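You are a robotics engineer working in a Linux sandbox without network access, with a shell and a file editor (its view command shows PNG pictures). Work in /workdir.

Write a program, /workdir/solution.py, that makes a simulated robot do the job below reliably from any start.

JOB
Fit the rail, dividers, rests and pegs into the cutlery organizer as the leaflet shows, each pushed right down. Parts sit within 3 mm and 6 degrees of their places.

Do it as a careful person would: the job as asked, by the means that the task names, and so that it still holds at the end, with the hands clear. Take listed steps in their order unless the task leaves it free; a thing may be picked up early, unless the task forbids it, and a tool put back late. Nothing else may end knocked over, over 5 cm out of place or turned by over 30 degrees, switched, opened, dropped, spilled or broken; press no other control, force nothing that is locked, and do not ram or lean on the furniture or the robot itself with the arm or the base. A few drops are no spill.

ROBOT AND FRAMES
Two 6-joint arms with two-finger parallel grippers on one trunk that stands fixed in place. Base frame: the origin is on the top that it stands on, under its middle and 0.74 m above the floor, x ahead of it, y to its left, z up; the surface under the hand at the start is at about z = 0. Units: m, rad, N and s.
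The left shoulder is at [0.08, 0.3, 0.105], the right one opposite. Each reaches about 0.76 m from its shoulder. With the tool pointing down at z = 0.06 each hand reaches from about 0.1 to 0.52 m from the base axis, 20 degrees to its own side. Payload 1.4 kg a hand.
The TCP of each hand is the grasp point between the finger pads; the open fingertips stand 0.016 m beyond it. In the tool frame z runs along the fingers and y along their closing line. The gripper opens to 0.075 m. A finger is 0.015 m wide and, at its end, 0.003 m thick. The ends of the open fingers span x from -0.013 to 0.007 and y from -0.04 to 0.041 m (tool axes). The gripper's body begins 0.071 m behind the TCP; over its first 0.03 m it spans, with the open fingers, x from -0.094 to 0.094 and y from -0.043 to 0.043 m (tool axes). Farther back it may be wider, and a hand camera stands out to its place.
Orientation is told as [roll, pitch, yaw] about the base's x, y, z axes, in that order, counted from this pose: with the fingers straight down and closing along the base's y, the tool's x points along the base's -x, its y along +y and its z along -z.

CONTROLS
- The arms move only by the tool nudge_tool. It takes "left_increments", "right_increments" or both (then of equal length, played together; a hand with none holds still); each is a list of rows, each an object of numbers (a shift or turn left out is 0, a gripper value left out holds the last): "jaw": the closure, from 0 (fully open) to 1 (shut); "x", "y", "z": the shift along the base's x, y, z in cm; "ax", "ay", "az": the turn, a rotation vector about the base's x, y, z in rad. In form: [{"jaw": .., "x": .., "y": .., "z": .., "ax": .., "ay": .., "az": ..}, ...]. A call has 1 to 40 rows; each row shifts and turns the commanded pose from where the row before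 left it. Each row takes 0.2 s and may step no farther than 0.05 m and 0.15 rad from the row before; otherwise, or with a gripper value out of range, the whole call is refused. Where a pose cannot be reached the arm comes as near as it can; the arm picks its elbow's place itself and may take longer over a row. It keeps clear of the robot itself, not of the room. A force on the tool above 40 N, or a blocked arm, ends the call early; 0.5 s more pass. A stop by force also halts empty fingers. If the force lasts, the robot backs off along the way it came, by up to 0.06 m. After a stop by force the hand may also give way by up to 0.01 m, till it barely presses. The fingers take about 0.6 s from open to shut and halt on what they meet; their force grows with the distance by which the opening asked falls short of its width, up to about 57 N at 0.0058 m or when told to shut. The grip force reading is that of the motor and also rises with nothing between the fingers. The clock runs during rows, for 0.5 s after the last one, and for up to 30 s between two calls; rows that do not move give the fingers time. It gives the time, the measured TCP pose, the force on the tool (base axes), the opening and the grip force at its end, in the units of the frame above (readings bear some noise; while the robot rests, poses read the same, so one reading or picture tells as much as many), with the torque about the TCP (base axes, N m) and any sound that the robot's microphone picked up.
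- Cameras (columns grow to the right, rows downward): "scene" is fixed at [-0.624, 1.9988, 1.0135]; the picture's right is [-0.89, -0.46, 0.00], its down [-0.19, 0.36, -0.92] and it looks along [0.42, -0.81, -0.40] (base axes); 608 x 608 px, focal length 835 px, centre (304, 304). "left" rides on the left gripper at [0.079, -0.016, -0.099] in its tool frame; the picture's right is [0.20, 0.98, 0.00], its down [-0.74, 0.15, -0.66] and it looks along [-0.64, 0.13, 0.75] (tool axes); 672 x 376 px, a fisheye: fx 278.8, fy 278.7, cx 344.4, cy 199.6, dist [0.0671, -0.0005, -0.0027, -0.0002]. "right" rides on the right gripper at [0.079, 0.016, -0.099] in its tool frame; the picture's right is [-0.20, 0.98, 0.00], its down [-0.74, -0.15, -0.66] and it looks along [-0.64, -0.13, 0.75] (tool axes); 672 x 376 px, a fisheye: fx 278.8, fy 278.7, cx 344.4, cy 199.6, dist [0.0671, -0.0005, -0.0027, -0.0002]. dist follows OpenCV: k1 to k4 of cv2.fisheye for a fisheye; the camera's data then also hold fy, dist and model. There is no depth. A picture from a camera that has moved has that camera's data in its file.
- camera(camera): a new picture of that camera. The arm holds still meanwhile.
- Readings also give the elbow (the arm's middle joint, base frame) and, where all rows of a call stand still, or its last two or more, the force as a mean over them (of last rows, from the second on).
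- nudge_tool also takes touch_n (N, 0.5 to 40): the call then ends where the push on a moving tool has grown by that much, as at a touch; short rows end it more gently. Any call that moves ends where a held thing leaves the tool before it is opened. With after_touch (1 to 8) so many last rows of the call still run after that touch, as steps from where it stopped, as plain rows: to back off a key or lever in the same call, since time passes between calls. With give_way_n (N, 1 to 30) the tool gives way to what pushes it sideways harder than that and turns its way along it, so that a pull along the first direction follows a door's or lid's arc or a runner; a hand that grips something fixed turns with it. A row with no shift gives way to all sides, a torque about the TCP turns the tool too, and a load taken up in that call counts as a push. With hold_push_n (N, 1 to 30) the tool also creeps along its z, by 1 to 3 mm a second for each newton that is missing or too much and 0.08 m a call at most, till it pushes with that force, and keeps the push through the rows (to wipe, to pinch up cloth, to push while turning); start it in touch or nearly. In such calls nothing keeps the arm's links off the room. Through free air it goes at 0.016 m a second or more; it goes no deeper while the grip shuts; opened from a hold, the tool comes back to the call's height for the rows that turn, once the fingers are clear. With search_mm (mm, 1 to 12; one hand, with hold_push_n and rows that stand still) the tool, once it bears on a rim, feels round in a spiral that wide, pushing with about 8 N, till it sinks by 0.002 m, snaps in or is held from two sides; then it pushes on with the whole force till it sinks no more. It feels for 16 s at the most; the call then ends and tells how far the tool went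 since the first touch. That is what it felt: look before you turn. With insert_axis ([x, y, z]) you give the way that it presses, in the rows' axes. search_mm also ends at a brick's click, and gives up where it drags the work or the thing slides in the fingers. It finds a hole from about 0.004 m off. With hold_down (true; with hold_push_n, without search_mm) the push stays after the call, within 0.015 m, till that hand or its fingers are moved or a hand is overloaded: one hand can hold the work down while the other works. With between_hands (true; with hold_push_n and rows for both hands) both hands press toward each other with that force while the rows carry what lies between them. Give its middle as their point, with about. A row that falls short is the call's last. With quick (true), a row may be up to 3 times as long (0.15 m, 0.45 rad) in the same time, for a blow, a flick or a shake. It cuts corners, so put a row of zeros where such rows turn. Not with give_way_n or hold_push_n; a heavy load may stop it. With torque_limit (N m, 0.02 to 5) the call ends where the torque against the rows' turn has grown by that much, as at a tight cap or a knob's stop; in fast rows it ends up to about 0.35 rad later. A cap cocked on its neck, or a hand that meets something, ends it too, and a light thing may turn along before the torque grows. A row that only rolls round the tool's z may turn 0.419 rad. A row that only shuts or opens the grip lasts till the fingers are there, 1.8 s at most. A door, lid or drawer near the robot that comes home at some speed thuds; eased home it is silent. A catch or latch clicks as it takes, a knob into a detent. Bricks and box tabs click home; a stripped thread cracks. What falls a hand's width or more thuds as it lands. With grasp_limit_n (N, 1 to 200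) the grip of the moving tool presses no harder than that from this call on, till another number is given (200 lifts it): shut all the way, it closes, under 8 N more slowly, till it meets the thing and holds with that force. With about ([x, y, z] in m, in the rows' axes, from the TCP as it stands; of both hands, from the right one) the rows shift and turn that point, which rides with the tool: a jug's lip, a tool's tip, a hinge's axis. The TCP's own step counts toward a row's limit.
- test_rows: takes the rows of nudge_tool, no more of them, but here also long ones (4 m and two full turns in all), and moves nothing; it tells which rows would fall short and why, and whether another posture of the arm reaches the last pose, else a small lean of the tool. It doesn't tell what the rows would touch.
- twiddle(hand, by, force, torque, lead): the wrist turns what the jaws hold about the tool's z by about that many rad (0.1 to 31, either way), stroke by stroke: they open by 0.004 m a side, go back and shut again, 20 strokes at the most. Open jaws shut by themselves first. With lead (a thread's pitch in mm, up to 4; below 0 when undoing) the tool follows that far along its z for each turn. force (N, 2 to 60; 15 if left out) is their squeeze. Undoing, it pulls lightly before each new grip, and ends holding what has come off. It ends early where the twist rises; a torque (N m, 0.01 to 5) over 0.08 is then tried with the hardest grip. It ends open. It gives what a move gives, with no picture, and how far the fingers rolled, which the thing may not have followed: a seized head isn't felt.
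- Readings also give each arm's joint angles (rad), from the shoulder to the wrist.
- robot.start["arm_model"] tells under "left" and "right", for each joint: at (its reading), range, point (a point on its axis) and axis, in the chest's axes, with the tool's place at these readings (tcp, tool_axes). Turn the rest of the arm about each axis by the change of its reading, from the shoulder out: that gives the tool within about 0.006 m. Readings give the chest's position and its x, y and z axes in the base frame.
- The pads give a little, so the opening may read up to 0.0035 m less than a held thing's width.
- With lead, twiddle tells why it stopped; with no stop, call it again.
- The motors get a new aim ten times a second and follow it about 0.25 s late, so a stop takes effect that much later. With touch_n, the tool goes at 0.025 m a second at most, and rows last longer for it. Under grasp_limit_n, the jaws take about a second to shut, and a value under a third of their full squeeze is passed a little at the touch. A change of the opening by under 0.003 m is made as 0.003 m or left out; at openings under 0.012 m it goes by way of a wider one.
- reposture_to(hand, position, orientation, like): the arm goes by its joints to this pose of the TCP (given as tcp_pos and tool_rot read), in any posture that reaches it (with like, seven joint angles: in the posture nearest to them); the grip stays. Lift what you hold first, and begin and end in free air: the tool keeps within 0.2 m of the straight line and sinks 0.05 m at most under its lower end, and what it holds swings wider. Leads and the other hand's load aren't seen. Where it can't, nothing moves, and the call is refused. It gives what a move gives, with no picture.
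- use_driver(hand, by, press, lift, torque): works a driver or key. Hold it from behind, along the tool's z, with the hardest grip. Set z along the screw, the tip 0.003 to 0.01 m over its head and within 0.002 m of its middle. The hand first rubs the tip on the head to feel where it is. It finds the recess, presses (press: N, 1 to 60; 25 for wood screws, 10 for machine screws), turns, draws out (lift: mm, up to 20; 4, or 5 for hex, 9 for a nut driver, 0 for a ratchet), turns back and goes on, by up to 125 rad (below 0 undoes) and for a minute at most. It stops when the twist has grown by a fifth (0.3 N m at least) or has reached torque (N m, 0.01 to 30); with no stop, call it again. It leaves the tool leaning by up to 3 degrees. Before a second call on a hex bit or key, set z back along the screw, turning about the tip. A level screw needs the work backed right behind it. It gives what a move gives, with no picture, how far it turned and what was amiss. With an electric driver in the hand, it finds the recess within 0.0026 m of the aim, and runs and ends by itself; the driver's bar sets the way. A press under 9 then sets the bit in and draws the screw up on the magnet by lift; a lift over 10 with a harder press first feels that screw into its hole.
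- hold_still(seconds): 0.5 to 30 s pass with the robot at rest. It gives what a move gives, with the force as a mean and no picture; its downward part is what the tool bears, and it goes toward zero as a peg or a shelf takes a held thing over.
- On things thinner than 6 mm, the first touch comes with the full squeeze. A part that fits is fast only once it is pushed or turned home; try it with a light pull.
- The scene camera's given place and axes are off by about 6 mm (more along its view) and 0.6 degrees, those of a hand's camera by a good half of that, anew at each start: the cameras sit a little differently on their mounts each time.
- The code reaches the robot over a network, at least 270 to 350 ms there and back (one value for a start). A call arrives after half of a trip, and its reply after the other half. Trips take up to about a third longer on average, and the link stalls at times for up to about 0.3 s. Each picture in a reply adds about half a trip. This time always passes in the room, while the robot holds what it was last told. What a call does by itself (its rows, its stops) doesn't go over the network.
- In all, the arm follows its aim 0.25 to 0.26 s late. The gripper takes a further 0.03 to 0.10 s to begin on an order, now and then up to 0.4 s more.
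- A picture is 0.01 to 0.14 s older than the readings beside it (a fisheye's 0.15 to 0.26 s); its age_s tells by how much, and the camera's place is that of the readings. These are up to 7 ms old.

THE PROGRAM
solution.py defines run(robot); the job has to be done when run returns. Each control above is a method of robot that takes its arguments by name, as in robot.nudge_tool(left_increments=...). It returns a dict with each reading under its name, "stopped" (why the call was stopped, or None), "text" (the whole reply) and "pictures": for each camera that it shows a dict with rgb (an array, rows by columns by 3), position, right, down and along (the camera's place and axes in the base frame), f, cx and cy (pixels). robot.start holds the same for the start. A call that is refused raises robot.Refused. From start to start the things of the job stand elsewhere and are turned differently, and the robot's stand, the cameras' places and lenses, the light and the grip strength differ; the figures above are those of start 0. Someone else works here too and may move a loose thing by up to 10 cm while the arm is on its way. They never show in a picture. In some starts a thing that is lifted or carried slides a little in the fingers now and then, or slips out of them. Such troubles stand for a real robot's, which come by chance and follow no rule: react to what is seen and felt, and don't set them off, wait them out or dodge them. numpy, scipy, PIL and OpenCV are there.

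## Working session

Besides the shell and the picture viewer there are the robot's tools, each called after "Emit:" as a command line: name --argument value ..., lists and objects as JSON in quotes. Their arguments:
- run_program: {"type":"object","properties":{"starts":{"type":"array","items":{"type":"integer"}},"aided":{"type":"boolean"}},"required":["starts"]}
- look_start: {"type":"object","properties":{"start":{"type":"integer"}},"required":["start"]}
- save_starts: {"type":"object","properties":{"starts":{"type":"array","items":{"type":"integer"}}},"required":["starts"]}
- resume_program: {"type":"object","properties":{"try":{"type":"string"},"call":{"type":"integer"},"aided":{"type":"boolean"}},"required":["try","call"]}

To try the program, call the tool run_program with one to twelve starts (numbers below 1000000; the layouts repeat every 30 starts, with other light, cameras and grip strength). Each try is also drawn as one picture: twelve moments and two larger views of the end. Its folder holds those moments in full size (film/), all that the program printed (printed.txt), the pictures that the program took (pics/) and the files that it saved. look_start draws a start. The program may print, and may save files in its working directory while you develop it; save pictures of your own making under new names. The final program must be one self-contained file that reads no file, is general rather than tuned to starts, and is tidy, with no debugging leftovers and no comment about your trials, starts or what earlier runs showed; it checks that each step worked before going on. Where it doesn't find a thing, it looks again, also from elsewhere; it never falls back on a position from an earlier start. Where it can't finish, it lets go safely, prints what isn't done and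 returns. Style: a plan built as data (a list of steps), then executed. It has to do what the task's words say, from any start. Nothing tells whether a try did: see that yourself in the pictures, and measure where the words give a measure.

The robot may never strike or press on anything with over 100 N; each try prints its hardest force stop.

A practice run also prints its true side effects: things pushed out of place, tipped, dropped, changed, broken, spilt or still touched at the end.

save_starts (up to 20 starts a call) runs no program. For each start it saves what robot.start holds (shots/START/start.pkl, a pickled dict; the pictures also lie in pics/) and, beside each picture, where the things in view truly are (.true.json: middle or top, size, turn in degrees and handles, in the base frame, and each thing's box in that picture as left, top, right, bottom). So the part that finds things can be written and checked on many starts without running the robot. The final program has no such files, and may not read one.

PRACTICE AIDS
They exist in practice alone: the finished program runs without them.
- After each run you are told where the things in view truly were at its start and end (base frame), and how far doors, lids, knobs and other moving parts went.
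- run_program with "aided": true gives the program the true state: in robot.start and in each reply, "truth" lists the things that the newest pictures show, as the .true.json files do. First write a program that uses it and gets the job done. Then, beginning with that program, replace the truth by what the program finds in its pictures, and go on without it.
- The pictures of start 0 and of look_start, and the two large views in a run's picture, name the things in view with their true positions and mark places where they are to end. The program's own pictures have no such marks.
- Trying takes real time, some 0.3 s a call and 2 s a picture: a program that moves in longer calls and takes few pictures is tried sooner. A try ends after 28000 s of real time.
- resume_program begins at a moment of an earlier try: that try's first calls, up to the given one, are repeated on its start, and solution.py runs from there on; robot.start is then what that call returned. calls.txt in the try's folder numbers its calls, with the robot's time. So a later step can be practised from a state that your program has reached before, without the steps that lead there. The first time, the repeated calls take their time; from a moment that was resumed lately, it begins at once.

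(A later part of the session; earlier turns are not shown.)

```bash
cd /workdir; cat src/e_hand.py src/f_room.py
```

```text
# ---------------------------------------------------------------- arms

UPPER_ARM, FOREARM, WRIST, TOOL = 0.264, (0.245, 0.06), 0.074, np.array([0.044, 0, 0.1663])
DOWN = pose(turn=np.diag([-1.0, 1.0, -1.0]))
FLANGE = DOWN @ pose(TOOL)
JOINT_AXES = np.eye(3)[[2, 1, 1, 1, 0, 2]]
JOINT_SPINS = np.array([np.pad(skew(axis), (0, 1)) for axis in JOINT_AXES])
JOINT_PLACES = np.array([shift(), shift(0.02), shift(z=UPPER_ARM), shift(FOREARM[0], 0, FOREARM[1]), shift(z=-WRIST), shift()])
JOINT_DOUBTS = (1.0, 1.2, 1.2, 3.0, 1.5, 1.5)
STRAIGHT_ELBOW = math.atan2(FOREARM[1], FOREARM[0]) - math.pi / 2
WANDER = spread(0.25, 1.0)
FULL_OPENING = 75.5 * MM

# A tremor of the joints that hardly moves the TCP, but keeps their friction from holding the tool off its way.
TREMOR = np.array([0.008, 0.014, -0.014, 0.014, -0.014, -0.014])

# Balls (x, y, z, radius) that outline a finger, the gripper's body and the camera, in the tool frame.
FINGER_BALLS = MM * np.vstack([
    along([(6, 1.5, 15, 1.4), (6, 6, -12, 1.5), (6, 10, -20, 2), (5, 22, -50, 3), (5, 23, -64, 4)], 6),
    along([(6, 1.5, -4, 1.5), (5, 3, -60, 3)], 9),
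    along([(-3.6, 1.5, 15, 1.4), (-17.5, 1.5, 1, 1.5), (-29.5, 3, -17, 2), (-44, 5, -31, 3), (-64, 7, -48, 4),
           (-92, 9, -66, 5)], 7),
    along([(-8, 4, -4, 1.5), (-12, 8, -22, 2), (-28, 15, -50, 4)], 9)])
BODY_BALLS = MM * np.vstack([
    along([(6, -40, -72, 8), (-96, -40, -72, 8), (-96, 40, -72, 8), (6, 40, -72, 8), (6, -40, -72, 8)], 18),
    [(x, y, -86, 24) for x in (-78, -44, -10) for y in (-25, 0, 25)],
    [(-43, 0, z, 38) for z in (-115, -145, -175)]])
CAMERA_BALLS = MM * np.array([(87, 16, -110, 21), (62, 12, -120, 13), (40, 9, -120, 13), (18, 6, -120, 13)])
NO_BALLS = np.zeros((0, 4))
ARM_RADIUS = 0.04


def links(joints):
    angles = np.asarray(joints)[..., None, None]
    return JOINT_PLACES + np.sin(angles) * JOINT_SPINS + (1 - np.cos(angles)) * (JOINT_SPINS @ JOINT_SPINS)


class Hand:
    """An arm with its gripper and camera.

    Joint angles are kept as turns about JOINT_AXES. A pose is "read" as the motors report it,
    or "true" as the belief has it; `aim` holds the joint angles that the robot was last told,
    and `sag` how far the joints fall short of them. The kinematics take single poses or stacks of them.
    """

    def __init__(self, robot, belief, name):
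        self.robot, self.name, self.side = robot, name, 1 if name == "left" else -1
        self.foot = np.array([0.06, 0.3 * self.side, 0.105])
        ranges = np.array(robot.start["arm_model"][name]["range"])
        self.low, self.high = np.sort([self._turns(column) for column in ranges.T], axis=0)
        self.low[2] = max(self.low[2], STRAIGHT_ELBOW + 0.25)
        self.chain = [Node(belief, None, pose(self.foot), spread((0.5, 1.0, 0.3), 5))]
        for axis, doubt in zip(JOINT_AXES, JOINT_DOUBTS):
            self.chain.append(Node(belief, self.chain[-1], np.eye(4), spread(axis * doubt + 0.05, 0.4)))
        self.tool = Node(belief, self.chain[-1], FLANGE, WANDER)
        mount = turn(z=-self.side * 11.67 * DEG) @ turn(y=-41.07 * DEG) @ turn(z=90 * DEG)
        self.camera = Node(belief, self.tool, shift(0.0792, -0.0163 * self.side, -0.099) @ mount, spread(0.35, (2, 2, 4.5)))
        self.home = np.array([1.15 * self.side, -0.15, 0.0, -0.4, 0.0, 0.0])
        self.joints = self.load = self.view = None
        self.take(robot.start)
        self.aim, self.sag = self.joints, np.zeros(6)

    def _turns(self, angles):
        heading, shoulder, _, elbow, bend, swing, roll = angles
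        return np.array([-self.side * heading, shoulder, elbow - math.pi / 2, bend - math.pi / 2,
                         self.side * (swing - math.pi / 2), self.side * roll])

    def take(self, reply):
        """Follow the readings of a reply."""
        joints = self._turns(reply[self.name + "_joint angles"])
        if self.joints is not None:
            self.tool.fade(math.exp(-norm(joints - self.joints) / 0.8), WANDER)
        self.joints = joints
        for node, link in zip(self.chain[1:], links(joints)):
            node.local = link
        self.opening = reply[self.name + "_gripper_width"]
        self.force = np.array(reply[self.name + "_ft_force"])
        if norm(self.force) > 8:
            self.tool.blur(WANDER * (norm(self.force) / 12) ** 2)

    def read_pose(self, joints):
        return functools.reduce(np.matmul, np.moveaxis(links(joints), -3, 0), pose(self.foot)) @ FLANGE

    def true_frames(self, joints):
        """The true frames of the foot, of the six joints and of the tool."""
        frames = [self.chain[0].frame]
        for node, link in zip(self.chain[1:], np.moveaxis(links(joints), -3, 0)):
            frames.append(frames[-1] @ link @ node.error)
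        return frames + [frames[-1] @ FLANGE @ self.tool.error]

    def true_pose(self, joints):
        return self.true_frames(joints)[-1]

    def _joints_for(self, read):
        x, y, z = np.moveaxis(read[..., :3, 3] - read[..., :3, :3] @ TOOL - self.foot, -1, 0)
        heading = np.arctan2(y, x)
        rows = np.moveaxis((read @ DOWN)[..., :3, :3], (-2, -1), (0, 1))
        ahead, aside = np.cos(heading) * rows[0] + np.sin(heading) * rows[1], np.cos(heading) * rows[1] - np.sin(heading) * rows[0]
        pitch = np.arctan2(ahead[2], rows[2, 2])
        out, up = np.hypot(x, y) - JOINT_PLACES[1, 0, 3] + WRIST * np.sin(pitch), z + WRIST * np.cos(pitch)
        forearm = math.hypot(*FOREARM)
        bend = np.arccos(np.clip((out ** 2 + up ** 2 - UPPER_ARM ** 2 - forearm ** 2) / (2 * UPPER_ARM * forearm), -1, 1))
        shoulder = np.arctan2(out, up) - np.arctan2(forearm * np.sin(bend), UPPER_ARM + forearm * np.cos(bend))
        elbow = bend + STRAIGHT_ELBOW
        return np.stack([heading, shoulder, elbow, pitch - shoulder - elbow,
                         np.arcsin(np.clip(-aside[2], -1, 1)), np.arctan2(aside[0], aside[1])], -1)

    def solve(self, goal):
        """Joint angles that truly bring the tool to `goal`; out of reach, their slack is negative."""
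        joints = self._joints_for(goal)
        for _ in range(3):
            joints = self._joints_for(goal @ inverse(self.true_pose(joints)) @ self.read_pose(joints))
        return joints

    def slack(self, joints):
        """How far the nearest joint is from its stop."""
        return (np.minimum(joints - self.low, self.high - joints) * (1, 1, 0.5, 1, 1, 1)).min(-1)

    def balls(self, joints, opening, load):
        """Balls (x, y, z, radius) round the gripper with its load, the forearm and the upper arm."""
        frames, body = self.true_frames(joints), np.vstack([BODY_BALLS, CAMERA_BALLS * (1, -self.side, 1, 1), load])
        shut = np.vstack([FINGER_BALLS, FINGER_BALLS * (1, -1, 1, 1), body])
        sides = np.repeat([(0, 0.5, 0), (0, -0.5, 0), (0, 0, 0)], [len(FINGER_BALLS)] * 2 + [len(body)], axis=0)
        shoulder, elbow, wrist = (frame[..., :3, 3] for frame in frames[2:5])
        groups = ((carry(frames[-1], shut[:, :3] + np.multiply.outer(opening, sides)), shut[:, 3:]),
                  (np.linspace(wrist, elbow, 6, axis=-2), ARM_RADIUS), (np.linspace(elbow, shoulder, 6, axis=-2), ARM_RADIUS))
        return [np.concatenate([centres, radii + 0 * centres[..., :1]], -1) for centres, radii in groups]

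    def load_balls(self):
        return NO_BALLS if self.load is None else self.load.balls_in(self.tool.frame)

    def play(self, path=(), jaw=None, pace=1.0, pause=0):
        """Move the aim through a list of joint angles, then stand still for `pause` rows."""
        poses = [self.read_pose(self.aim)]
        for start, end in zip([self.aim, *path], path):
            count = 1
            while True:
                steps = self.read_pose(np.linspace(start, end, count + 1))
                size = max(max(norm(b[:3, 3] - a[:3, 3]) / 0.04, norm(rotvec(b @ inverse(a))) / 0.13)
                           for a, b in zip(steps, steps[1:])) / pace
                if size <= 1:
                    break
                count = max(count + 1, math.ceil(count * size))
            poses.extend(steps[1:])
        shifts = np.diff([np.round(frame[:3, 3] * 100, 2) for frame in poses], axis=0)  # the robot takes whole 0.1 mm
        rows = [dict(zip(("x", "y", "z", "ax", "ay", "az"), map(float, (*step, *rotvec(b @ inverse(a))))))
                for step, a, b in zip(shifts, poses, poses[1:])] + [{"x": 0.0} for _ in range(pause)]
        rows = rows or [{}]
        if jaw is not None:
            rows[0]["jaw"] = min(1.0, max(0.0, 1 - jaw / FULL_OPENING))
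        for first in range(0, len(rows), 40):
            reply = self.robot.nudge_tool(**{self.name + "_increments": rows[first:first + 40]})
            self.take(reply)
            if reply["stopped"] or "out of reach" in reply["text"]:
                self.aim = self.joints
                raise Trouble(f"the {self.name} arm was stopped: {reply['stopped'] or 'out of reach'}")
        self.aim = path[-1] if len(path) else self.aim

    def creep(self, poses):
        """Move the tool exactly through these true poses, one to a row, with a tremor that dies away at the end."""
        path = self.solve(np.array([*poses] + [poses[-1]] * max(3, 8 - len(poses))))
        if self.slack(path).min() < 0:
            raise Trouble(f"the {self.name} arm is at the end of its reach")
        beats = np.arange(len(path))[::-1]
        self.play(list(path + self.sag + np.outer((-1) ** beats * np.minimum(beats / 5, 1), TREMOR)), pause=1)


# ---------------------------------------------------------------- room to move

MAST = Shape([(-50, 50, -50, 50, 0, 70), (-250, 35, -40, 40, 0, 900)])
ARM_BASE = Shape([(-38, 38, -102, 102, 0, 12), (-42, 42, -42, 42, 0, 130)])
RESTING_ARM = Shape([(-60, 50, -85, 50, 100, 450), (0, 260, 0, 500, 200, 450)])
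LEAFLET = Shape([(0, 200, -320, 320, 0, 310)])
UNSEEN = Shape([(-100, 700, -900, 900, 0, 95), (530, 700, -900, 900, 0, 300),
                (-300, 0, 420, 900, 0, 900), (-300, 0, -900, -420, 0, 900)])
SURROUNDINGS = Shape([(680, 900, -1200, 1200, 0, 900), (-300, 0, 720, 1200, 0, 900), (-300, 0, -1200, -720, 0, 900)])
LEAFLET_LEAN = 26 * DEG
FAR = 0.025
BERTHS = (0.024, 0.015, 0.007)
RAISE = np.array([0, -0.8, 0.1, 0.2, 0, 0])


class Room:
    """Tells how near an arm would come to the table, the things and the robot, and finds ways round them.

    Only one arm works at a time; the other is taken to be at its home.
    """

    def __init__(self, hands, things):
        self.hands, self.things = hands, things
        self.robot = [(MAST, np.eye(4))] + [(ARM_BASE, shift(*hand.foot[:2])) for hand in hands]
        self.fences = [(UNSEEN, np.eye(4))]
        self.random = np.random.default_rng(0)

    def solids(self, skip=()):
        return self.robot + self.fences + [(thing.shape, thing.frame) for thing in self.things if thing not in skip]

    @staticmethod
    def ball_gaps(balls, solids):
        """The gap between each ball and the nearest solid; gaps over FAR are told as FAR."""
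        centres, radii = balls[..., :3], balls[..., 3]
        gaps = np.full(radii.shape, FAR)
        low, high = (centres - radii[..., None]).reshape(-1, 3).min(0), (centres + radii[..., None]).reshape(-1, 3).max(0)
        for shape, frame in solids:
            corners = carry(frame, shape.corners)
            if (corners.min(0) < high + FAR).all() and (corners.max(0) > low - FAR).all():
                gaps = np.minimum(gaps, shape.distance(carry(inverse(frame), centres), FAR + radii) - radii)
        return gaps

    def gap(self, hand, joints, opening, load=NO_BALLS, skip=()):
        """The smallest gap round the arm at each of a stack of joint angles."""
        gripper, forearm, upper_arm = hand.balls(joints, opening, load)
        balls = np.concatenate([gripper, forearm], -2)
        other_arm = RESTING_ARM, np.diag([1, -hand.side, 1, 1]) @ shift(hand.foot[0], abs(hand.foot[1]))
        gaps = np.minimum(self.ball_gaps(balls, self.solids(skip) + [other_arm]), balls[..., 2] - balls[..., 3])
        offsets = gripper[..., None, :3] - upper_arm[..., None, :, :3]
        own = np.sqrt(np.einsum("...k,...k", offsets, offsets)).min(-1) - gripper[..., 3] - ARM_RADIUS
        return np.minimum(gaps.min(-1), own.min(-1))

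    def route(self, hand, goal, opening, berth):
        """Joint angles that lead to the goal with a berth that narrows only toward the ends, or None."""
        load, skip = hand.load_balls(), [hand.load]
        ends = np.array([hand.aim, goal])
        end_poses = hand.true_pose(ends)
        end_gaps = self.gap(hand, ends, opening, load, skip)
        probes = np.vstack([[(0, 0, 0), (0.09, 0, -0.11), (-0.09, 0, -0.07)], load[::max(1, len(load) // 4), :3]])

        def free(a, b):
            sweep = np.linalg.norm(np.diff(carry(hand.true_pose(np.linspace(a, b, 5)), probes), axis=0), axis=2).sum(0).max()
            steps = np.linspace(a, b, 3 + int(sweep / 0.008))
            away = np.linalg.norm(hand.true_pose(steps)[:, None, :3, 3] - end_poses[:, :3, 3], axis=2)
            needed = np.minimum((end_gaps - 0.7 * MM + 0.25 * np.maximum(away - 0.03, 0)).min(1), berth)
            return all((self.gap(hand, steps[some], opening, load, skip) >= needed[some]).all()
                       for some in (slice(2, None, 5), slice(None)))

        if free(*ends):
            return [goal]
        trees = [[[ends[0]]], [[ends[1]]]]
        for attempt in range(300):
            side = attempt % 2
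            if attempt < 8:
                stem, joints = trees[side][0], hand.solve(shift(z=0.025 * (attempt // 2 + 1)) @ end_poses[side])
            else:
                stem = trees[side][self.random.integers(len(trees[side]))]
                jump = self.random.uniform(0.03, min(0.6, 0.1 + attempt / 300)) * (RAISE + 0.5 * self.random.standard_normal(6))
                joints = np.clip(stem[-1] + jump, hand.low + 0.07, hand.high - 0.07)
            if hand.slack(joints) < 0.02 or not free(stem[-1], joints):
                continue
            trees[side].append(stem + [joints])
            partners = sorted(trees[1 - side], key=lambda branch: 0.05 * norm(branch[-1] - joints) - hand.true_pose(branch[-1])[2, 3])
            for partner in partners[:2]:
                if free(joints, partner[-1]):
                    path = (stem + [joints] + partner[::-1])[::1 - 2 * side]
                    for k in range(len(path) - 2, 0, -1):
                        if free(path[k - 1], path[k + 1]):
                            del path[k]
                    return path[1:]
        return None

    def paced(self, hand, path, opening):
        """The path cut into steps of one row each, the shorter the nearer the arm is to something."""
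        corners = np.array([hand.aim, *path])
        fine = np.vstack([np.linspace(a, b, 2 + int(norm(b - a) / 0.02))[1:] for a, b in zip(corners, corners[1:])])
        places = hand.true_pose(np.vstack([corners[:1], fine]))[:, :3, 3]
        lengths = np.maximum(np.linalg.norm(np.diff(places, axis=0), axis=1),
                             0.25 * abs(np.diff(fine, axis=0, prepend=corners[:1])).max(1))
        to_corner = np.linalg.norm(places[1:, None] - hand.true_pose(corners)[:, :3, 3], axis=2).min(1)
        strides = np.minimum(1.5 * self.gap(hand, fine, opening, hand.load_balls(), [hand.load]), 0.01 + 0.6 * to_corner)
        rows = np.append(0, np.cumsum(lengths / np.clip(strides, 0.007, 0.035)))
        marks = np.linspace(0, rows[-1], math.ceil(rows[-1]) + 1)[1:]
        return list(np.stack([np.interp(marks, rows, column) for column in np.vstack([corners[:1], fine]).T], 1))

    def travel(self, hand, goal, jaw=None):
        """Take the arm to these joint angles, after the other has gone home."""
        for other in self.hands:
            if other is not hand and goal is not hand.home and norm(other.aim - other.home) > 0.01:
                self.travel(other, other.home)
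        opening = max(hand.opening, jaw or 0)
        for berth in BERTHS:
            path = self.route(hand, goal, opening, berth)
            if path:
                return hand.play(self.paced(hand, path, opening), jaw=jaw, pause=2)
        raise Trouble(f"no free way for the {hand.name} arm")
```

```bash
cd /workdir; cat src/g_bench.py
```

```text
# ---------------------------------------------------------------- looking

CELL = 0.005
TABLE = np.stack(np.meshgrid(np.arange(-0.1, 0.7, CELL), np.arange(-0.95, 0.95, CELL), [0.0]), -1)[:, :, 0]
TABLE_REACH = 0.6
NARROW = 14 * MM
LOOK_LOW, LOOK_HIGH = np.array([-0.9, -0.9, -1.0, -1.2, -1.0, -1.9]), np.array([0.9, 1.1, 1.0, -0.1, 1.0, 1.9])
GRAIN = spread(0.03, 0.1)
SNUG = spread(0.2, 0.2)
NUDGED = spread((0, 0, 1.5), (5, 5, 0))
PLAY_IN_SEAT = {RAIL: spread((0.3, 0.02, 0.1), (0.8, 0.4, 0.05)), LONG_DIVIDER: spread((0.3, 0.02, 0.15), (0.5, 0.4, 0.05)),
                SHORT_DIVIDER: spread((0.3, 0.05, 0.5), (0.5, 0.4, 0.05)), REST: spread((0.1, 0.1, 2), (0.6, 0.6, 0.05)),
                PEG: spread(0.1, (0.6, 0.6, 0.05))}

# What the kit's two stands hold at first: (name, shape, x, y, z in mm).
STOCK = {
    RACK: [("rail", RAIL, 55, RACK_SLOTS[3], 6)] + [("long divider", LONG_DIVIDER, 0, y, 6) for y in RACK_SLOTS[:3]],
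    BOARD: [("short divider", SHORT_DIVIDER, 88, y, 6) for y in (-35, 35)]
    + [("peg", PEG, x, y, BOARD_TOP) for x, y in PEG_HOLES],
}

TOPS = {TRAY: RIM * MM, RACK: 50 * MM, BOARD: BOARD_TOP * MM}
EDGE_WEIGHT = 4

# The ways in which a loose part can come to rest on the table.
ATTITUDES = {
    REST: [shift(z=PIN * MM), shift(z=BOARD_TOP * MM), shift(z=8.9 * MM) @ turn(x=90 * DEG),
           shift(z=10.3 * MM) @ turn(y=26.8 * DEG)],
    PEG: [shift(z=8.9 * MM) @ turn(x=90 * DEG)],
    **dict.fromkeys((RAIL, LONG_DIVIDER, SHORT_DIVIDER), [shift()]),
}


class View(Picture):
    """A picture by a hand's camera; it holds good till that hand moves."""

    def __init__(self, hand, data):
        super().__init__(data)
        self.hand = hand
        self.cover_gripper(hand.camera.own, hand.opening)

    def pixels(self, points):
        return self.project(carry(inverse(self.hand.camera.frame), points))

    def point_at(self, pixel, height):
        camera = self.hand.camera.frame
        ray = camera[:3, :3] @ self.rays(pixel)
        return camera[:3, 3] + ray * (height - camera[2, 3]) / min(ray[2], -0.05)

    def silhouette(self, shape, frame):
        mask = np.zeros_like(self.blind)
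        for box in shape.solids:
            corners = carry(inverse(self.hand.camera.frame) @ frame, list(itertools.product(*box)))
            if corners[:, 2].min() > 0.005:
                cv2.fillConvexPoly(mask, cv2.convexHull(np.rint(self.project(corners)).astype(np.int32)), 1)
        return mask

    def table_map(self, height):
        """The table from above, in three channels: whether wood stands this high, and the doubled angle of edges there."""
        wood = np.where(self.rgb[..., 0] > 1.25 * self.rgb[..., 2] + 3, 1, -1).astype(np.float32) * (self.blind == 0)
        low, high = (self.pixels(TABLE + (0, 0, z)).astype(np.float32) for z in (2 * MM, height))
        stands = np.minimum(*(cv2.remap(wood, pixels, None, cv2.INTER_LINEAR) for pixels in (low, high)))
        fine = cv2.resize(high, None, fx=4, fy=4)
        shade = cv2.GaussianBlur(cv2.remap(self.levels[:self.size[1]], fine, None, cv2.INTER_LINEAR), (0, 0), 1)
        slope = (cv2.Sobel(shade, -1, 1, 0) + 1j * cv2.Sobel(shade, -1, 0, 1)) * cv2.remap(abs(wood), fine, None, cv2.INTER_NEAREST)
        edges = slope ** 2 / (abs(slope) ** 2 + 0.25 ** 2)
        channels = [cv2.GaussianBlur(cv2.resize(part, stands.shape[::-1], interpolation=cv2.INTER_AREA), (0, 0), 0.8)
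                    for part in (edges.real, edges.imag)]
        return cv2.merge([stands, *channels]) * (np.linalg.norm(TABLE - self.hand.camera.frame[:3, 3], axis=2) < 0.75)[..., None]

    def walnut_mask(self):
        red, green, blue = cv2.split(cv2.GaussianBlur(self.rgb, (0, 0), 1) + 4)
        mask = ((red * blue > 1.0 * green ** 2) & (red > 1.15 * green) & (self.blind == 0)).astype(np.uint8)
        return cv2.morphologyEx(mask, cv2.MORPH_OPEN, np.ones((3, 3), np.uint8))


class Bench:
    """The things on the table: finds them, and keeps track of them from picture to picture."""

    def __init__(self, robot):
        self.robot, self.belief, self.things = robot, Belief(), []
        self.hands = [Hand(robot, self.belief, name) for name in HANDS]
        self.room = Room(self.hands, self.things)
        self.random = np.random.default_rng(0)
        self.uncalibrated, self.leads, self.middle = list(self.hands), [], 0.0
        self.tray, self.rack, self.board = (self.add(*kind) for kind in (("organizer", TRAY), ("rack", RACK), ("board", BOARD)))
        for stand in (self.rack, self.board):
            for name, shape, *place in STOCK[stand.shape]:
                self.add(name, shape, stand, pose(np.array(place) * MM))
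        for hand in self.hands:
            self.picture(hand, robot.start)

    def add(self, name, shape, parent=None, local=shift(z=-1)):
        """A new thing; till it's found, it is kept out of the way under the table."""
        self.things.append(Thing(self.belief, name, shape, parent, local, SNUG))
        return self.things[-1]

    def picture(self, hand, reply=None):
        data = (reply or self.robot.camera(camera=hand.name))["pictures"][hand.name]
        if hand in self.uncalibrated and hand.opening > FULL_OPENING - 1 * MM:
            guess, jacobian = self.belief.relation(hand.camera, hand.tool)
            doubt = self.belief.doubt(jacobian) + GRAIN
            fit = fit_model(Picture(data), [(FINGERTIPS, np.eye(4))], guess, doubt, UP)
            if fit.support > 0.7:
                self.belief.absorb(jacobian, doubt, twist(fit.frame @ inverse(guess)), fit.information)
                self.uncalibrated.remove(hand)
        hand.view = View(hand, data)
        return hand.view

    def model(self, thing):
        return [(thing.shape, np.eye(4))] + [(part.shape, part.own) for part in self.things if part.parent is thing]

    def fit(self, view, thing, upset=0):
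        """Fit the thing and what it holds, allowing for an upset of this covariance."""
        back = inverse(view.hand.camera.frame)
        guess, jacobian = self.belief.relation(view.hand.camera, thing)
        doubt = self.belief.doubt(jacobian) + adjoint(guess) @ (GRAIN + upset) @ adjoint(guess).T
        others = [(other.shape, other.frame) for other in self.things if thing not in (other, other.parent)]
        screens = [(shape, back @ frame) for shape, frame in others + self.room.robot]
        fit = fit_model(view, self.model(thing), guess, doubt, back[:3, 2], screens)
        fit.upset, fit.news = upset, (jacobian, doubt, twist(fit.frame @ inverse(guess)), fit.information)
        return fit

    def accept(self, thing, fit, least):
        if fit.support < least or fit.count < 25 or fit.cost > 40:
            return False
        thing.blur(fit.upset)
        self.belief.absorb(*fit.news)
        return True

    def see(self, view, thing, *upsets, least=0.45):
        """Correct the thing's pose by the picture; an upset is believed only if it fits clearly better."""
        best = self.fit(view, thing)
        for upset in upsets:
            if best.support < 0.8 or best.cost > 12:
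                wider = self.fit(view, thing, upset)
                if wider.merit > best.merit + 0.05 and wider.count > 50:
                    best = wider
        return self.accept(thing, best, least)

    def see_ground(self, view, fixture, strict=True):
        """Take the camera's bearings from this fixture, or from any in view if there is none."""
        if fixture is None:
            for other in (self.tray, self.rack, self.board):
                fit = self.fit(view, other)
                if fit.count > 200:
                    self.accept(other, fit, 0.6)
        elif not self.see(view, fixture, NUDGED):
            view.hand.tool.blur(30 * WANDER)
            if not self.see(view, fixture, 4 * NUDGED) and strict:
                raise Lost(fixture)

    def recognise(self, view, thing, guesses, least):
        """Try the thing at each of these rough poses on the table, and keep the one that fits."""
        def suppose(frame):
            thing.put(None, frame, spread((0.1, 0.1, 30), (100, 100, 0.2), level(frame)))
            guess, jacobian = self.belief.relation(view.hand.camera, thing)
            middle = carry(guess, (thing.shape.low + thing.shape.high) / 2)
            across = unit(np.cross(middle, (0, 1, 0)))
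            sight = pose(middle, np.stack([across, np.cross(unit(middle), across), unit(middle)], 1))
            size = norm(thing.shape.high - thing.shape.low) / MM
            blob = spread(2 + 300 / size, (2 + size / 70, 2 + size / 70, 100), sight)
            self.belief.absorb(jacobian, self.belief.doubt(jacobian) + GRAIN, np.zeros(6), inverse(blob))
            return self.fit(view, thing)

        before = thing.parent, thing.own
        if guesses and self.accept(thing, suppose(max(guesses, key=lambda frame: suppose(frame).merit)), least):
            return True
        thing.put(*before, NUDGED + SNUG)
        return False

    def sights(self, view, cameras, points, distance, solids=()):
        """How well each camera pose shows each point, from 0 to 1."""
        local = carry(inverse(cameras), points)
        lengths = np.linalg.norm(local, axis=-1)
        steep = np.clip(((cameras[:, None, 2, 3] - points[:, 2]) / lengths - 0.35) / 0.4, 0, 1)
        result = view.open_at(view.project(local)) * steep * np.exp(-3 * np.log(lengths / distance) ** 2)
        result *= np.clip(2.5 * local[..., 2] / lengths - 1, 0, 1)
        for (row, camera), (shape, frame) in itertools.product(zip(result, cameras), solids):
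            row *= ~shape.hides(carry(inverse(frame), points), carry(inverse(frame), camera[:3, 3]))
        return result

    def screens(self, skip=()):
        return self.room.robot + [(thing.shape, thing.frame) for thing in self.things
                                  if thing.parent not in [hand.tool for hand in self.hands] and thing not in skip]

    def look(self, points, distance, weights=None, skip=()):
        """Take a picture from where a camera best shows the points from about this distance."""
        weights = np.full(len(points), 1 / len(points)) if weights is None else weights / weights.sum()
        options = []
        for hand in self.hands:
            joints = self.random.uniform(LOOK_LOW, LOOK_HIGH, (12000, 6))
            joints[:, 0] += math.atan2(*(weights @ points - hand.foot)[1::-1])
            cameras = hand.true_pose(joints) @ hand.camera.own
            toward = weights @ points - cameras[:, :3, 3]
            promise = (unit(toward) * cameras[:, :3, 2]).sum(1) - unit(toward)[:, 2]
            promise -= abs(np.log(np.linalg.norm(toward, axis=1) / distance)) + 9 * (hand.slack(joints) < 0.06)
            joints, cameras = (both[np.argsort(-promise)[:400]] for both in (joints, cameras))
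            toll = 0.03 * np.linalg.norm(joints - hand.aim, axis=1) + 0.15 * (hand.load is not None)
            toll += 9 * (self.room.gap(hand, joints, hand.opening, hand.load_balls(), [hand.load]) < 0.02)
            best = np.argsort(toll - self.sights(hand.view, cameras, points, distance) @ weights)[:12]
            worth = self.sights(hand.view, cameras[best], points, distance, self.screens(skip)) @ weights - toll[best]
            options += [(value, hand, joints[k]) for value, k in zip(worth, best) if value > -1]
        for _, hand, joints in sorted(options, key=lambda option: -option[0])[:4]:
            with contextlib.suppress(Trouble):
                self.room.travel(hand, joints, None if hand.load or hand in self.uncalibrated else NARROW)
                return self.picture(hand)
        raise Trouble("no camera can be brought to look")

    def look_at(self, thing, frame, distance):
        return self.look(carry(frame, thing.shape.corners), distance, skip=self.things)

    def footprint(self, view, fixture):
        """Where on the table the fixture's outline and top edges best match the picture, as (score, pose)."""
        model = self.model(fixture)
        corners = [carry(local, shape.corners)[:, :2] / CELL for shape, local in model]
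        half = round(np.linalg.norm(np.vstack(corners), axis=1).max()) + 4
        inside = np.zeros((2 * half + 1,) * 2, np.uint8)
        for outline in corners:
            cv2.fillConvexPoly(inside, cv2.convexHull(np.rint(outline + half).astype(np.int32)), 1)
        ring = cv2.dilate(inside, np.ones((7, 7), np.uint8)) - inside
        places = np.vstack([carry(local, shape.edges[:, :3]) for shape, local in model])
        ways = np.vstack([shape.edges[:, 3:6] @ local[:3, :3].T for shape, local in model])
        top = abs(places[:, 2] - TOPS[fixture.shape]) < 0.7 * MM
        edges = np.zeros(inside.shape, complex)
        np.add.at(edges, tuple(np.rint(places[top, 1::-1] / CELL + half).astype(int).T), -(ways[top, 0] + 1j * ways[top, 1]) ** 2)
        area, edges = inside / inside.sum() - ring / ring.sum(), EDGE_WEIGHT * edges / top.sum()
        table = np.pad(view.table_map(TOPS[fixture.shape]), ((half, half), (half, half), (0, 0)))
        found = []
        for angle in range(0, 360, 3):
            turned = edges * np.exp(2j * angle * DEG)
            template = cv2.warpAffine(np.dstack([area, turned.real, turned.imag]).astype(np.float32),
                                      cv2.getRotationMatrix2D((half, half), -angle, 1), inside.shape)
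            _, score, _, (column, row) = cv2.minMaxLoc(cv2.matchTemplate(table, template, cv2.TM_CCORR))
            found.append((score, flat(*TABLE[row, column, :2], angle * DEG)))
        return max(found, key=lambda match: match[0])

    def scan(self, fixtures):
        """Look along the table and give the likeliest rough pose of each fixture."""
        matches = [[] for _ in fixtures]
        for y in (0.5, 0.17, -0.17, -0.5):
            view = self.look(np.array([(0.3 + a, y + b, 0) for a in (-0.15, 0, 0.15) for b in (-0.2, 0, 0.2)]), 0.42, skip=self.things)
            for fixture, found in zip(fixtures, matches):
                found.append(self.footprint(view, fixture))
        return [max(found, key=lambda match: match[0])[1] for found in matches]

    def find_fixture(self, fixture, hint):
        for attempt in range(6):
            if attempt in (2, 4):
                hint, = self.scan([fixture])
            view = self.look_at(fixture, hint, 0.36)
            _, hint = self.footprint(view, fixture)
            if self.recognise(view, fixture, [hint, hint @ turn(z=math.pi)], 0.55):
                return
        raise Trouble(f"the {fixture.name} can't be found")

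    def blobs(self, view, part):
        """Patches of walnut that no known thing explains, as (mask, middle on the table)."""
        mask = view.walnut_mask()
        for thing in self.things:
            if thing is not part and (thing.shape.tone == "walnut" or thing.shape is RAIL):
                mask &= 1 - cv2.dilate(view.silhouette(thing.shape, thing.frame), np.ones((7, 7), np.uint8))
        count, labels, stats, middles = cv2.connectedComponentsWithStats(mask)
        found = []
        for k in range(1, count):
            point = view.point_at(middles[k], 0.02)
            area = stats[k, cv2.CC_STAT_AREA] * (norm(point - view.hand.camera.frame[:3, 3]) / view.focal[0] / MM) ** 2
            on_table = -0.09 < point[0] < 0.52 and abs(point[1] - self.middle) < TABLE_REACH + 0.05
            if 250 < area < 4000 and stats[k, cv2.CC_STAT_AREA] > 60 and on_table:
                found.append(((labels == k).astype(np.uint8), point))
        return found

    def likely_poses(self, view, shape, mask):
        """The few resting poses of the shape whose silhouettes best cover the mask."""
        centre, pixel = (shape.low + shape.high) / 2, np.argwhere(mask).mean(0)[::-1]
        scored = []
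        for attitude, angle in itertools.product(ATTITUDES[shape], range(0, 360, 12)):
            frame = turn(z=angle * DEG) @ attitude
            frame = pose(view.point_at(pixel, carry(frame, centre)[2]) - carry(frame, centre)) @ frame
            silhouette = view.silhouette(shape, frame) & (view.blind == 0)
            if angle < 180 or attitude[2, 2] < 0.99:
                scored.append(((silhouette & mask).sum() / (silhouette | mask).sum(), frame))
        return [frame for _, frame in sorted(scored, key=lambda pair: -pair[0])[:8]]

    def find_part(self, part, near):
        """Search the table for a loose part, from this point outward."""
        part.put(None, shift(z=-1), SNUG)
        unseen = TABLE[::8, ::8].reshape(-1, 3) + (0, 0, 0.025)
        unseen = unseen[(unseen[:, 0] < 0.5) & (abs(unseen[:, 1] - self.middle) < TABLE_REACH)]
        unseen = unseen[self.room.ball_gaps(np.pad(unseen, ((0, 0), (0, 1))), self.room.solids()) > 0.005]
        weights = np.exp(-np.linalg.norm(unseen - near, axis=1) / 0.08)
        for _ in range(14):
            while self.leads:
                point = self.leads.pop(int(np.argmin([norm(lead - near) for lead in self.leads])))
                if self.examine(part, point):
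                    return
            some = np.argsort(-weights)[:100]
            view = self.look(unseen[some], 0.28, weights[some])
            self.see(view, self.board, NUDGED)
            weights *= 1 - 0.995 * np.minimum(2.5 * self.sights(view, view.hand.camera.frame[None], unseen, 0.28, self.screens())[0], 1)
            self.leads = [point for _, point in self.blobs(view, part)]
        raise Trouble(f"a {part.name} can't be found")

    def examine(self, part, point):
        """Take a close look at a patch of walnut, and tell whether it is this part."""
        for _ in range(2):
            view = self.look(point + 0.02 * np.array([(1, 1, 0), (1, -1, 0), (-1, 1, 0), (-1, -1, 0), (0, 0, 0.8)]), 0.19)
            close = [mask for mask, middle in self.blobs(view, part) if norm(middle - point) < 0.04]
            if not close:
                return False
            if self.recognise(view, part, [frame for mask in close for frame in self.likely_poses(view, part.shape, mask)], 0.5):
                return True
        return False

    def find(self, thing, places):
        """Look for a thing that isn't where it was thought to be; a part may have stayed at one of these places."""
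        if thing.shape in TOPS:
            return self.find_fixture(thing, thing.frame)
        near = thing.frame[:3, 3]
        for place in places:
            if place.fixture and norm(place.frame[:2, 3] - near[:2]) < 0.03:
                thing.put(place.fixture, place.local, PLAY_IN_SEAT[thing.shape])
                view = self.look_at(thing, thing.frame, 0.2)
                self.see_ground(view, place.fixture)
                if self.see(view, thing, spread((0, 0, 2), (4, 0.5, 0)), least=0.55):
                    return
        self.find_part(thing, near)

    def survey(self):
        """Find the organizer, the two stands and the loose rests."""
        for hand in self.hands:
            hand.play([np.append(hand.aim[0], hand.home[1:]), hand.home], pace=0.8)
        fixtures = [self.tray, self.rack, self.board]
        for fixture, hint in zip(fixtures, self.scan(fixtures)):
            self.find_fixture(fixture, hint)
        self.middle = (self.rack.frame[1, 3] + self.board.frame[1, 3]) / 2
        front = max(carry(fixture.frame, fixture.shape.corners)[:, 0].max() for fixture in fixtures) + 0.015
        self.room.fences = [(SURROUNDINGS, shift(y=self.middle)),
                            (LEAFLET, shift(front, self.tray.frame[1, 3]) @ turn(y=LEAFLET_LEAN))]
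        for _ in REST_HOLES:
            self.find_part(self.add("rest", REST), carry(self.board.frame, (-0.12, 0, 0)))
```

```bash
cd /workdir; cat src/h_plan.py
```

```text
# ---------------------------------------------------------------- grips and places

PLAY = 7 * MM
CLEAR = 40 * MM
LEG_COST = 6.0

Grip = collections.namedtuple("Grip", "tool width cost")

# One carry of a part. `places` are its seat, its origin and the stopovers, `to_go` the cost left from each.
Leg = collections.namedtuple("Leg", "cost part hand grip places to_go")
SEAT, ORIGIN = 0, 1


def tool_at(x, z, yaw, tilt):
    """A tool pose in a part's frame: the TCP at x, z (mm), the wrist tilted toward the camera's side."""
    return flat(x * MM, 0, yaw, z * MM) @ turn(y=-tilt) @ DOWN


def tilt_cost(tilt):
    return ((tilt - 0.2) / 0.4) ** 2


def plate_grips(length, notches):
    """Grips on a plate's faces; the camera should have an end or a notch in view, to tell if the plate slides."""
    def cost(x, ahead):
        marked = any(15 < (mark - x) * ahead < 70 for mark in (-length / 2, *notches, length / 2))
        return (x / 80) ** 2 + 5 * (not marked)

    reach = length / 2 - 22
    return [Grip(tool_at(x, 35, yaw, tilt), 6 * MM, cost(x, -math.cos(yaw)) + tilt_cost(tilt))
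            for x in np.linspace(-reach, reach, 1 + 2 * max(2, round(reach / 14)))
            if all(abs(x - notch) > 16 for notch in notches)
            for yaw in (0, math.pi) for tilt in (-0.3, -0.1, 0.05, 0.2, 0.35, 0.5, 0.62)]


def end_grip(z, tilt):
    """A grip on a rest's two ends, from above or from its side; one halfway between stands a lying rest up."""
    return Grip(shift(0, -10 * MM * np.clip(tilt / 0.7, -1, 1)) @ tool_at(0, z, math.pi / 2, tilt), 45.6 * MM, 2)


TILTS = np.arange(-27, 28) * 0.075
GRIPS = {
    RAIL: plate_grips(368, SLOTS),
    LONG_DIVIDER: plate_grips(248, ()),
    SHORT_DIVIDER: plate_grips(73, ()),
    PEG: [Grip(tool_at(0, 52, 0, tilt), 17.8 * MM, min(tilt_cost(tilt), 4)) for tilt in TILTS],
    REST: [Grip(tool_at(x, z, 0, tilt), 17.8 * MM, tilt_cost(tilt) + (x / 12) ** 2 + (z - 23) / 8)
           for x in (-12, -6, 0, 6, 12) for z in (23, 27) for tilt in np.arange(-4, 8) * 0.1]
    + [end_grip(z, tilt) for z in (12, 18, 24) for tilt in TILTS],
}


class Place:
    """A pose for a part of this shape, in a fixture or on the table.

    `gates` are the heights above it at which the part must pass a narrow spot on its way down,
    and `rise` is the height at which it is free.
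    """

    def __init__(self, shape, fixture, local):
        self.shape, self.fixture, self.local = shape, fixture, local
        in_tray, pinned = fixture is not None and fixture.shape is TRAY, shape.tone == "walnut"
        self.rise = (RIM - FLOOR + 6 + PIN * pinned) * MM if in_tray else CLEAR
        if fixture is None:
            self.gates = []
        elif pinned:
            self.gates = [PIN * MM]
        elif in_tray:
            self.gates = [44 * MM] if shape is RAIL else [44 * MM, 22 * MM]
        else:
            self.gates = [15 * MM]

    @property
    def frame(self):
        return self.local if self.fixture is None else self.fixture.frame @ self.local


class Planner:
    """Chooses the hand and the grip for a part, and stopovers where no single grip will do."""

    def __init__(self, bench):
        self.bench, self.room = bench, bench.room
        self.failures = []

    def efforts(self, hand, part, places, grips):
        """How hard each grip is at each place and each of the part's turns; infinite where it can't be done."""
        tools = np.array([place.frame for place in places])[:, None, None] @ part.shape.turns @ np.array([[grip.tool] for grip in grips])
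        widths, rises = np.array([grip.width for grip in grips]), np.array([place.rise for place in places])
        result = np.full(tools.shape[:3], np.inf)
        index = np.argwhere((tools[..., 2, 2] < -0.4) & (abs(tools[..., 2, 1]) < 0.2))
        for chunk in np.array_split(index, 1 + len(index) // 300):
            low = tools[tuple(chunk.T)]
            joints = hand.solve(np.array([low, low + np.multiply.outer(rises[chunk[:, 0]], shift(z=1) - shift())]))
            slack = hand.slack(joints).min(0)
            good = slack > 0.025
            if good.any():
                gap = self.room.gap(hand, joints[0, good], widths[chunk[good, 1]] + 2 * PLAY, skip=[part])
                cost = (0.1 / slack[good]) ** 2 + (7 * MM / (abs(gap) + 2 * MM)) ** 2 + (low[good, 2, 1] / 0.1) ** 2
                result[tuple(chunk[good].T)] = np.where(gap > 0.8 * MM, cost, np.inf)
        return result

    def table(self, part, places, wanted):
        """Efforts at the best turn, by place, hand and grip; grips that aren't wanted are left infinite."""
        grips = GRIPS[part.shape]
        result = np.full((len(places), *wanted.shape), np.inf)
        for k, hand in enumerate(self.room.hands):
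            if wanted[k].any() and places:
                result[:, k, wanted[k]] = self.efforts(hand, part, places, list(itertools.compress(grips, wanted[k]))).min(2)
        return result + [grip.cost / 2 for grip in grips]

    def stopovers(self, part):
        """Free holes for a part with a pin; free spots on the table for one that can stay as it lies or stands."""
        places, shape = [], part.shape
        if shape.tone == "walnut":
            yaws = np.arange(0, 180, 22.5 if shape is REST else 180) * DEG
            places += [Place(shape, self.bench.board, flat(x, y, yaw, z)) for x, y, _, z in BOARD.holes for yaw in yaws]
        if shape.tone == "wood" or part.frame[2, 2] < 0.5:
            attitude = min(ATTITUDES[shape], key=lambda attitude: norm(attitude[2, :3] - part.frame[2, :3]))
            spots = itertools.product((0.11, 0.16, 0.23, 0.3, 0.37), np.arange(-0.56, 0.57, 0.07), np.arange(0, 360, 45) * DEG)
            places += [Place(shape, None, flat(x, self.bench.middle + y, yaw) @ attitude) for x, y, yaw in spots]
        free = []
        for place in places:
            balls = np.hstack([carry(place.frame, shape.balls[:, :3]), shape.balls[:, 3:]])
            gap = self.room.ball_gaps(balls, self.room.solids([part, place.fixture])).min()
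            if gap > (8 if place.fixture else 18) * MM and (abs(balls[:, 1] - self.bench.middle) < TABLE_REACH).all():
                free.append(place)
        return free

    @staticmethod
    def tolls(part, places):
        return np.array([2 * norm(place.frame[:2, 3] - part.frame[:2, 3]) + (place.fixture is None) for place in places])

    def first_leg(self, part, seat, stages):
        """The first leg of the cheapest way to the seat with up to so many legs; its cost is infinite if there is none."""
        grips, places = GRIPS[part.shape], [seat, Place(part.shape, part.parent, part.own)]
        wanted = np.ones((len(self.room.hands), len(grips)), bool)
        efforts = self.table(part, places, wanted)
        for failed in self.failures:
            if failed.part is part:
                likeness = [math.exp(-norm(twist(inverse(failed.grip.tool) @ grip.tool) * (5, 5, 5, 50, 50, 50))) for grip in grips]
                efforts[ORIGIN, self.room.hands.index(failed.hand)] += 3 * np.array(likeness)
        if stages > 1:
            places += self.stopovers(part)
            wanted = wanted if stages > 2 else np.isfinite(efforts).any(0)
            efforts = np.concatenate([efforts, self.table(part, places[2:], wanted)])
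        to_go = np.where(np.arange(len(places)) == SEAT, 0, np.inf)
        for _ in range(stages):
            costs = efforts + (efforts + to_go[:, None, None]).min(0) + LEG_COST
            to_go = np.minimum(to_go, costs.min((1, 2)) + self.tolls(part, places))
        side, number = np.unravel_index(costs[ORIGIN].argmin(), costs[ORIGIN].shape)
        hand, grip = self.room.hands[side], grips[number]
        best_turn = part.shape.turns[self.efforts(hand, part, [places[ORIGIN]], [grip]).argmin()]
        return Leg(to_go[ORIGIN], part, hand, grip._replace(tool=best_turn @ grip.tool), places, to_go)

    def plan(self, parts, seat):
        """The first leg for whichever of these parts is easiest to bring to the seat."""
        for stages in (1, 2, 3):
            best = min((self.first_leg(part, seat, stages) for part in parts), key=lambda leg: leg.cost)
            if best.cost < (stages + 1) * LEG_COST + 3 * stages - 1:
                break
        if not np.isfinite(best.cost):
            raise Trouble(f"no grip brings a {parts[0].name} to its place")
        return best

    def destination(self, leg):
        """Where to take the part as it now lies in the hand: the number of the leg's place, and the place."""
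        part, grip = leg.part, leg.grip._replace(tool=inverse(leg.part.own))
        costs = self.efforts(leg.hand, part, leg.places, [grip])[:, 0] + leg.to_go[:, None]
        places = leg.places
        if costs.min() > leg.cost + 4 * LEG_COST:
            spare = self.stopovers(part)
            extra = self.efforts(leg.hand, part, spare, [grip])[:, 0] + self.tolls(part, spare)[:, None]
            places, costs = places + spare, np.vstack([costs, extra + leg.cost + 4 * LEG_COST])
        if not np.isfinite(costs.min()):
            raise Trouble(f"the {part.name} can't be set down as it is held")
        number, best_turn = np.unravel_index(costs.argmin(), costs.shape)
        return number, Place(part.shape, places[number].fixture, places[number].local @ part.shape.turns[best_turn])
```

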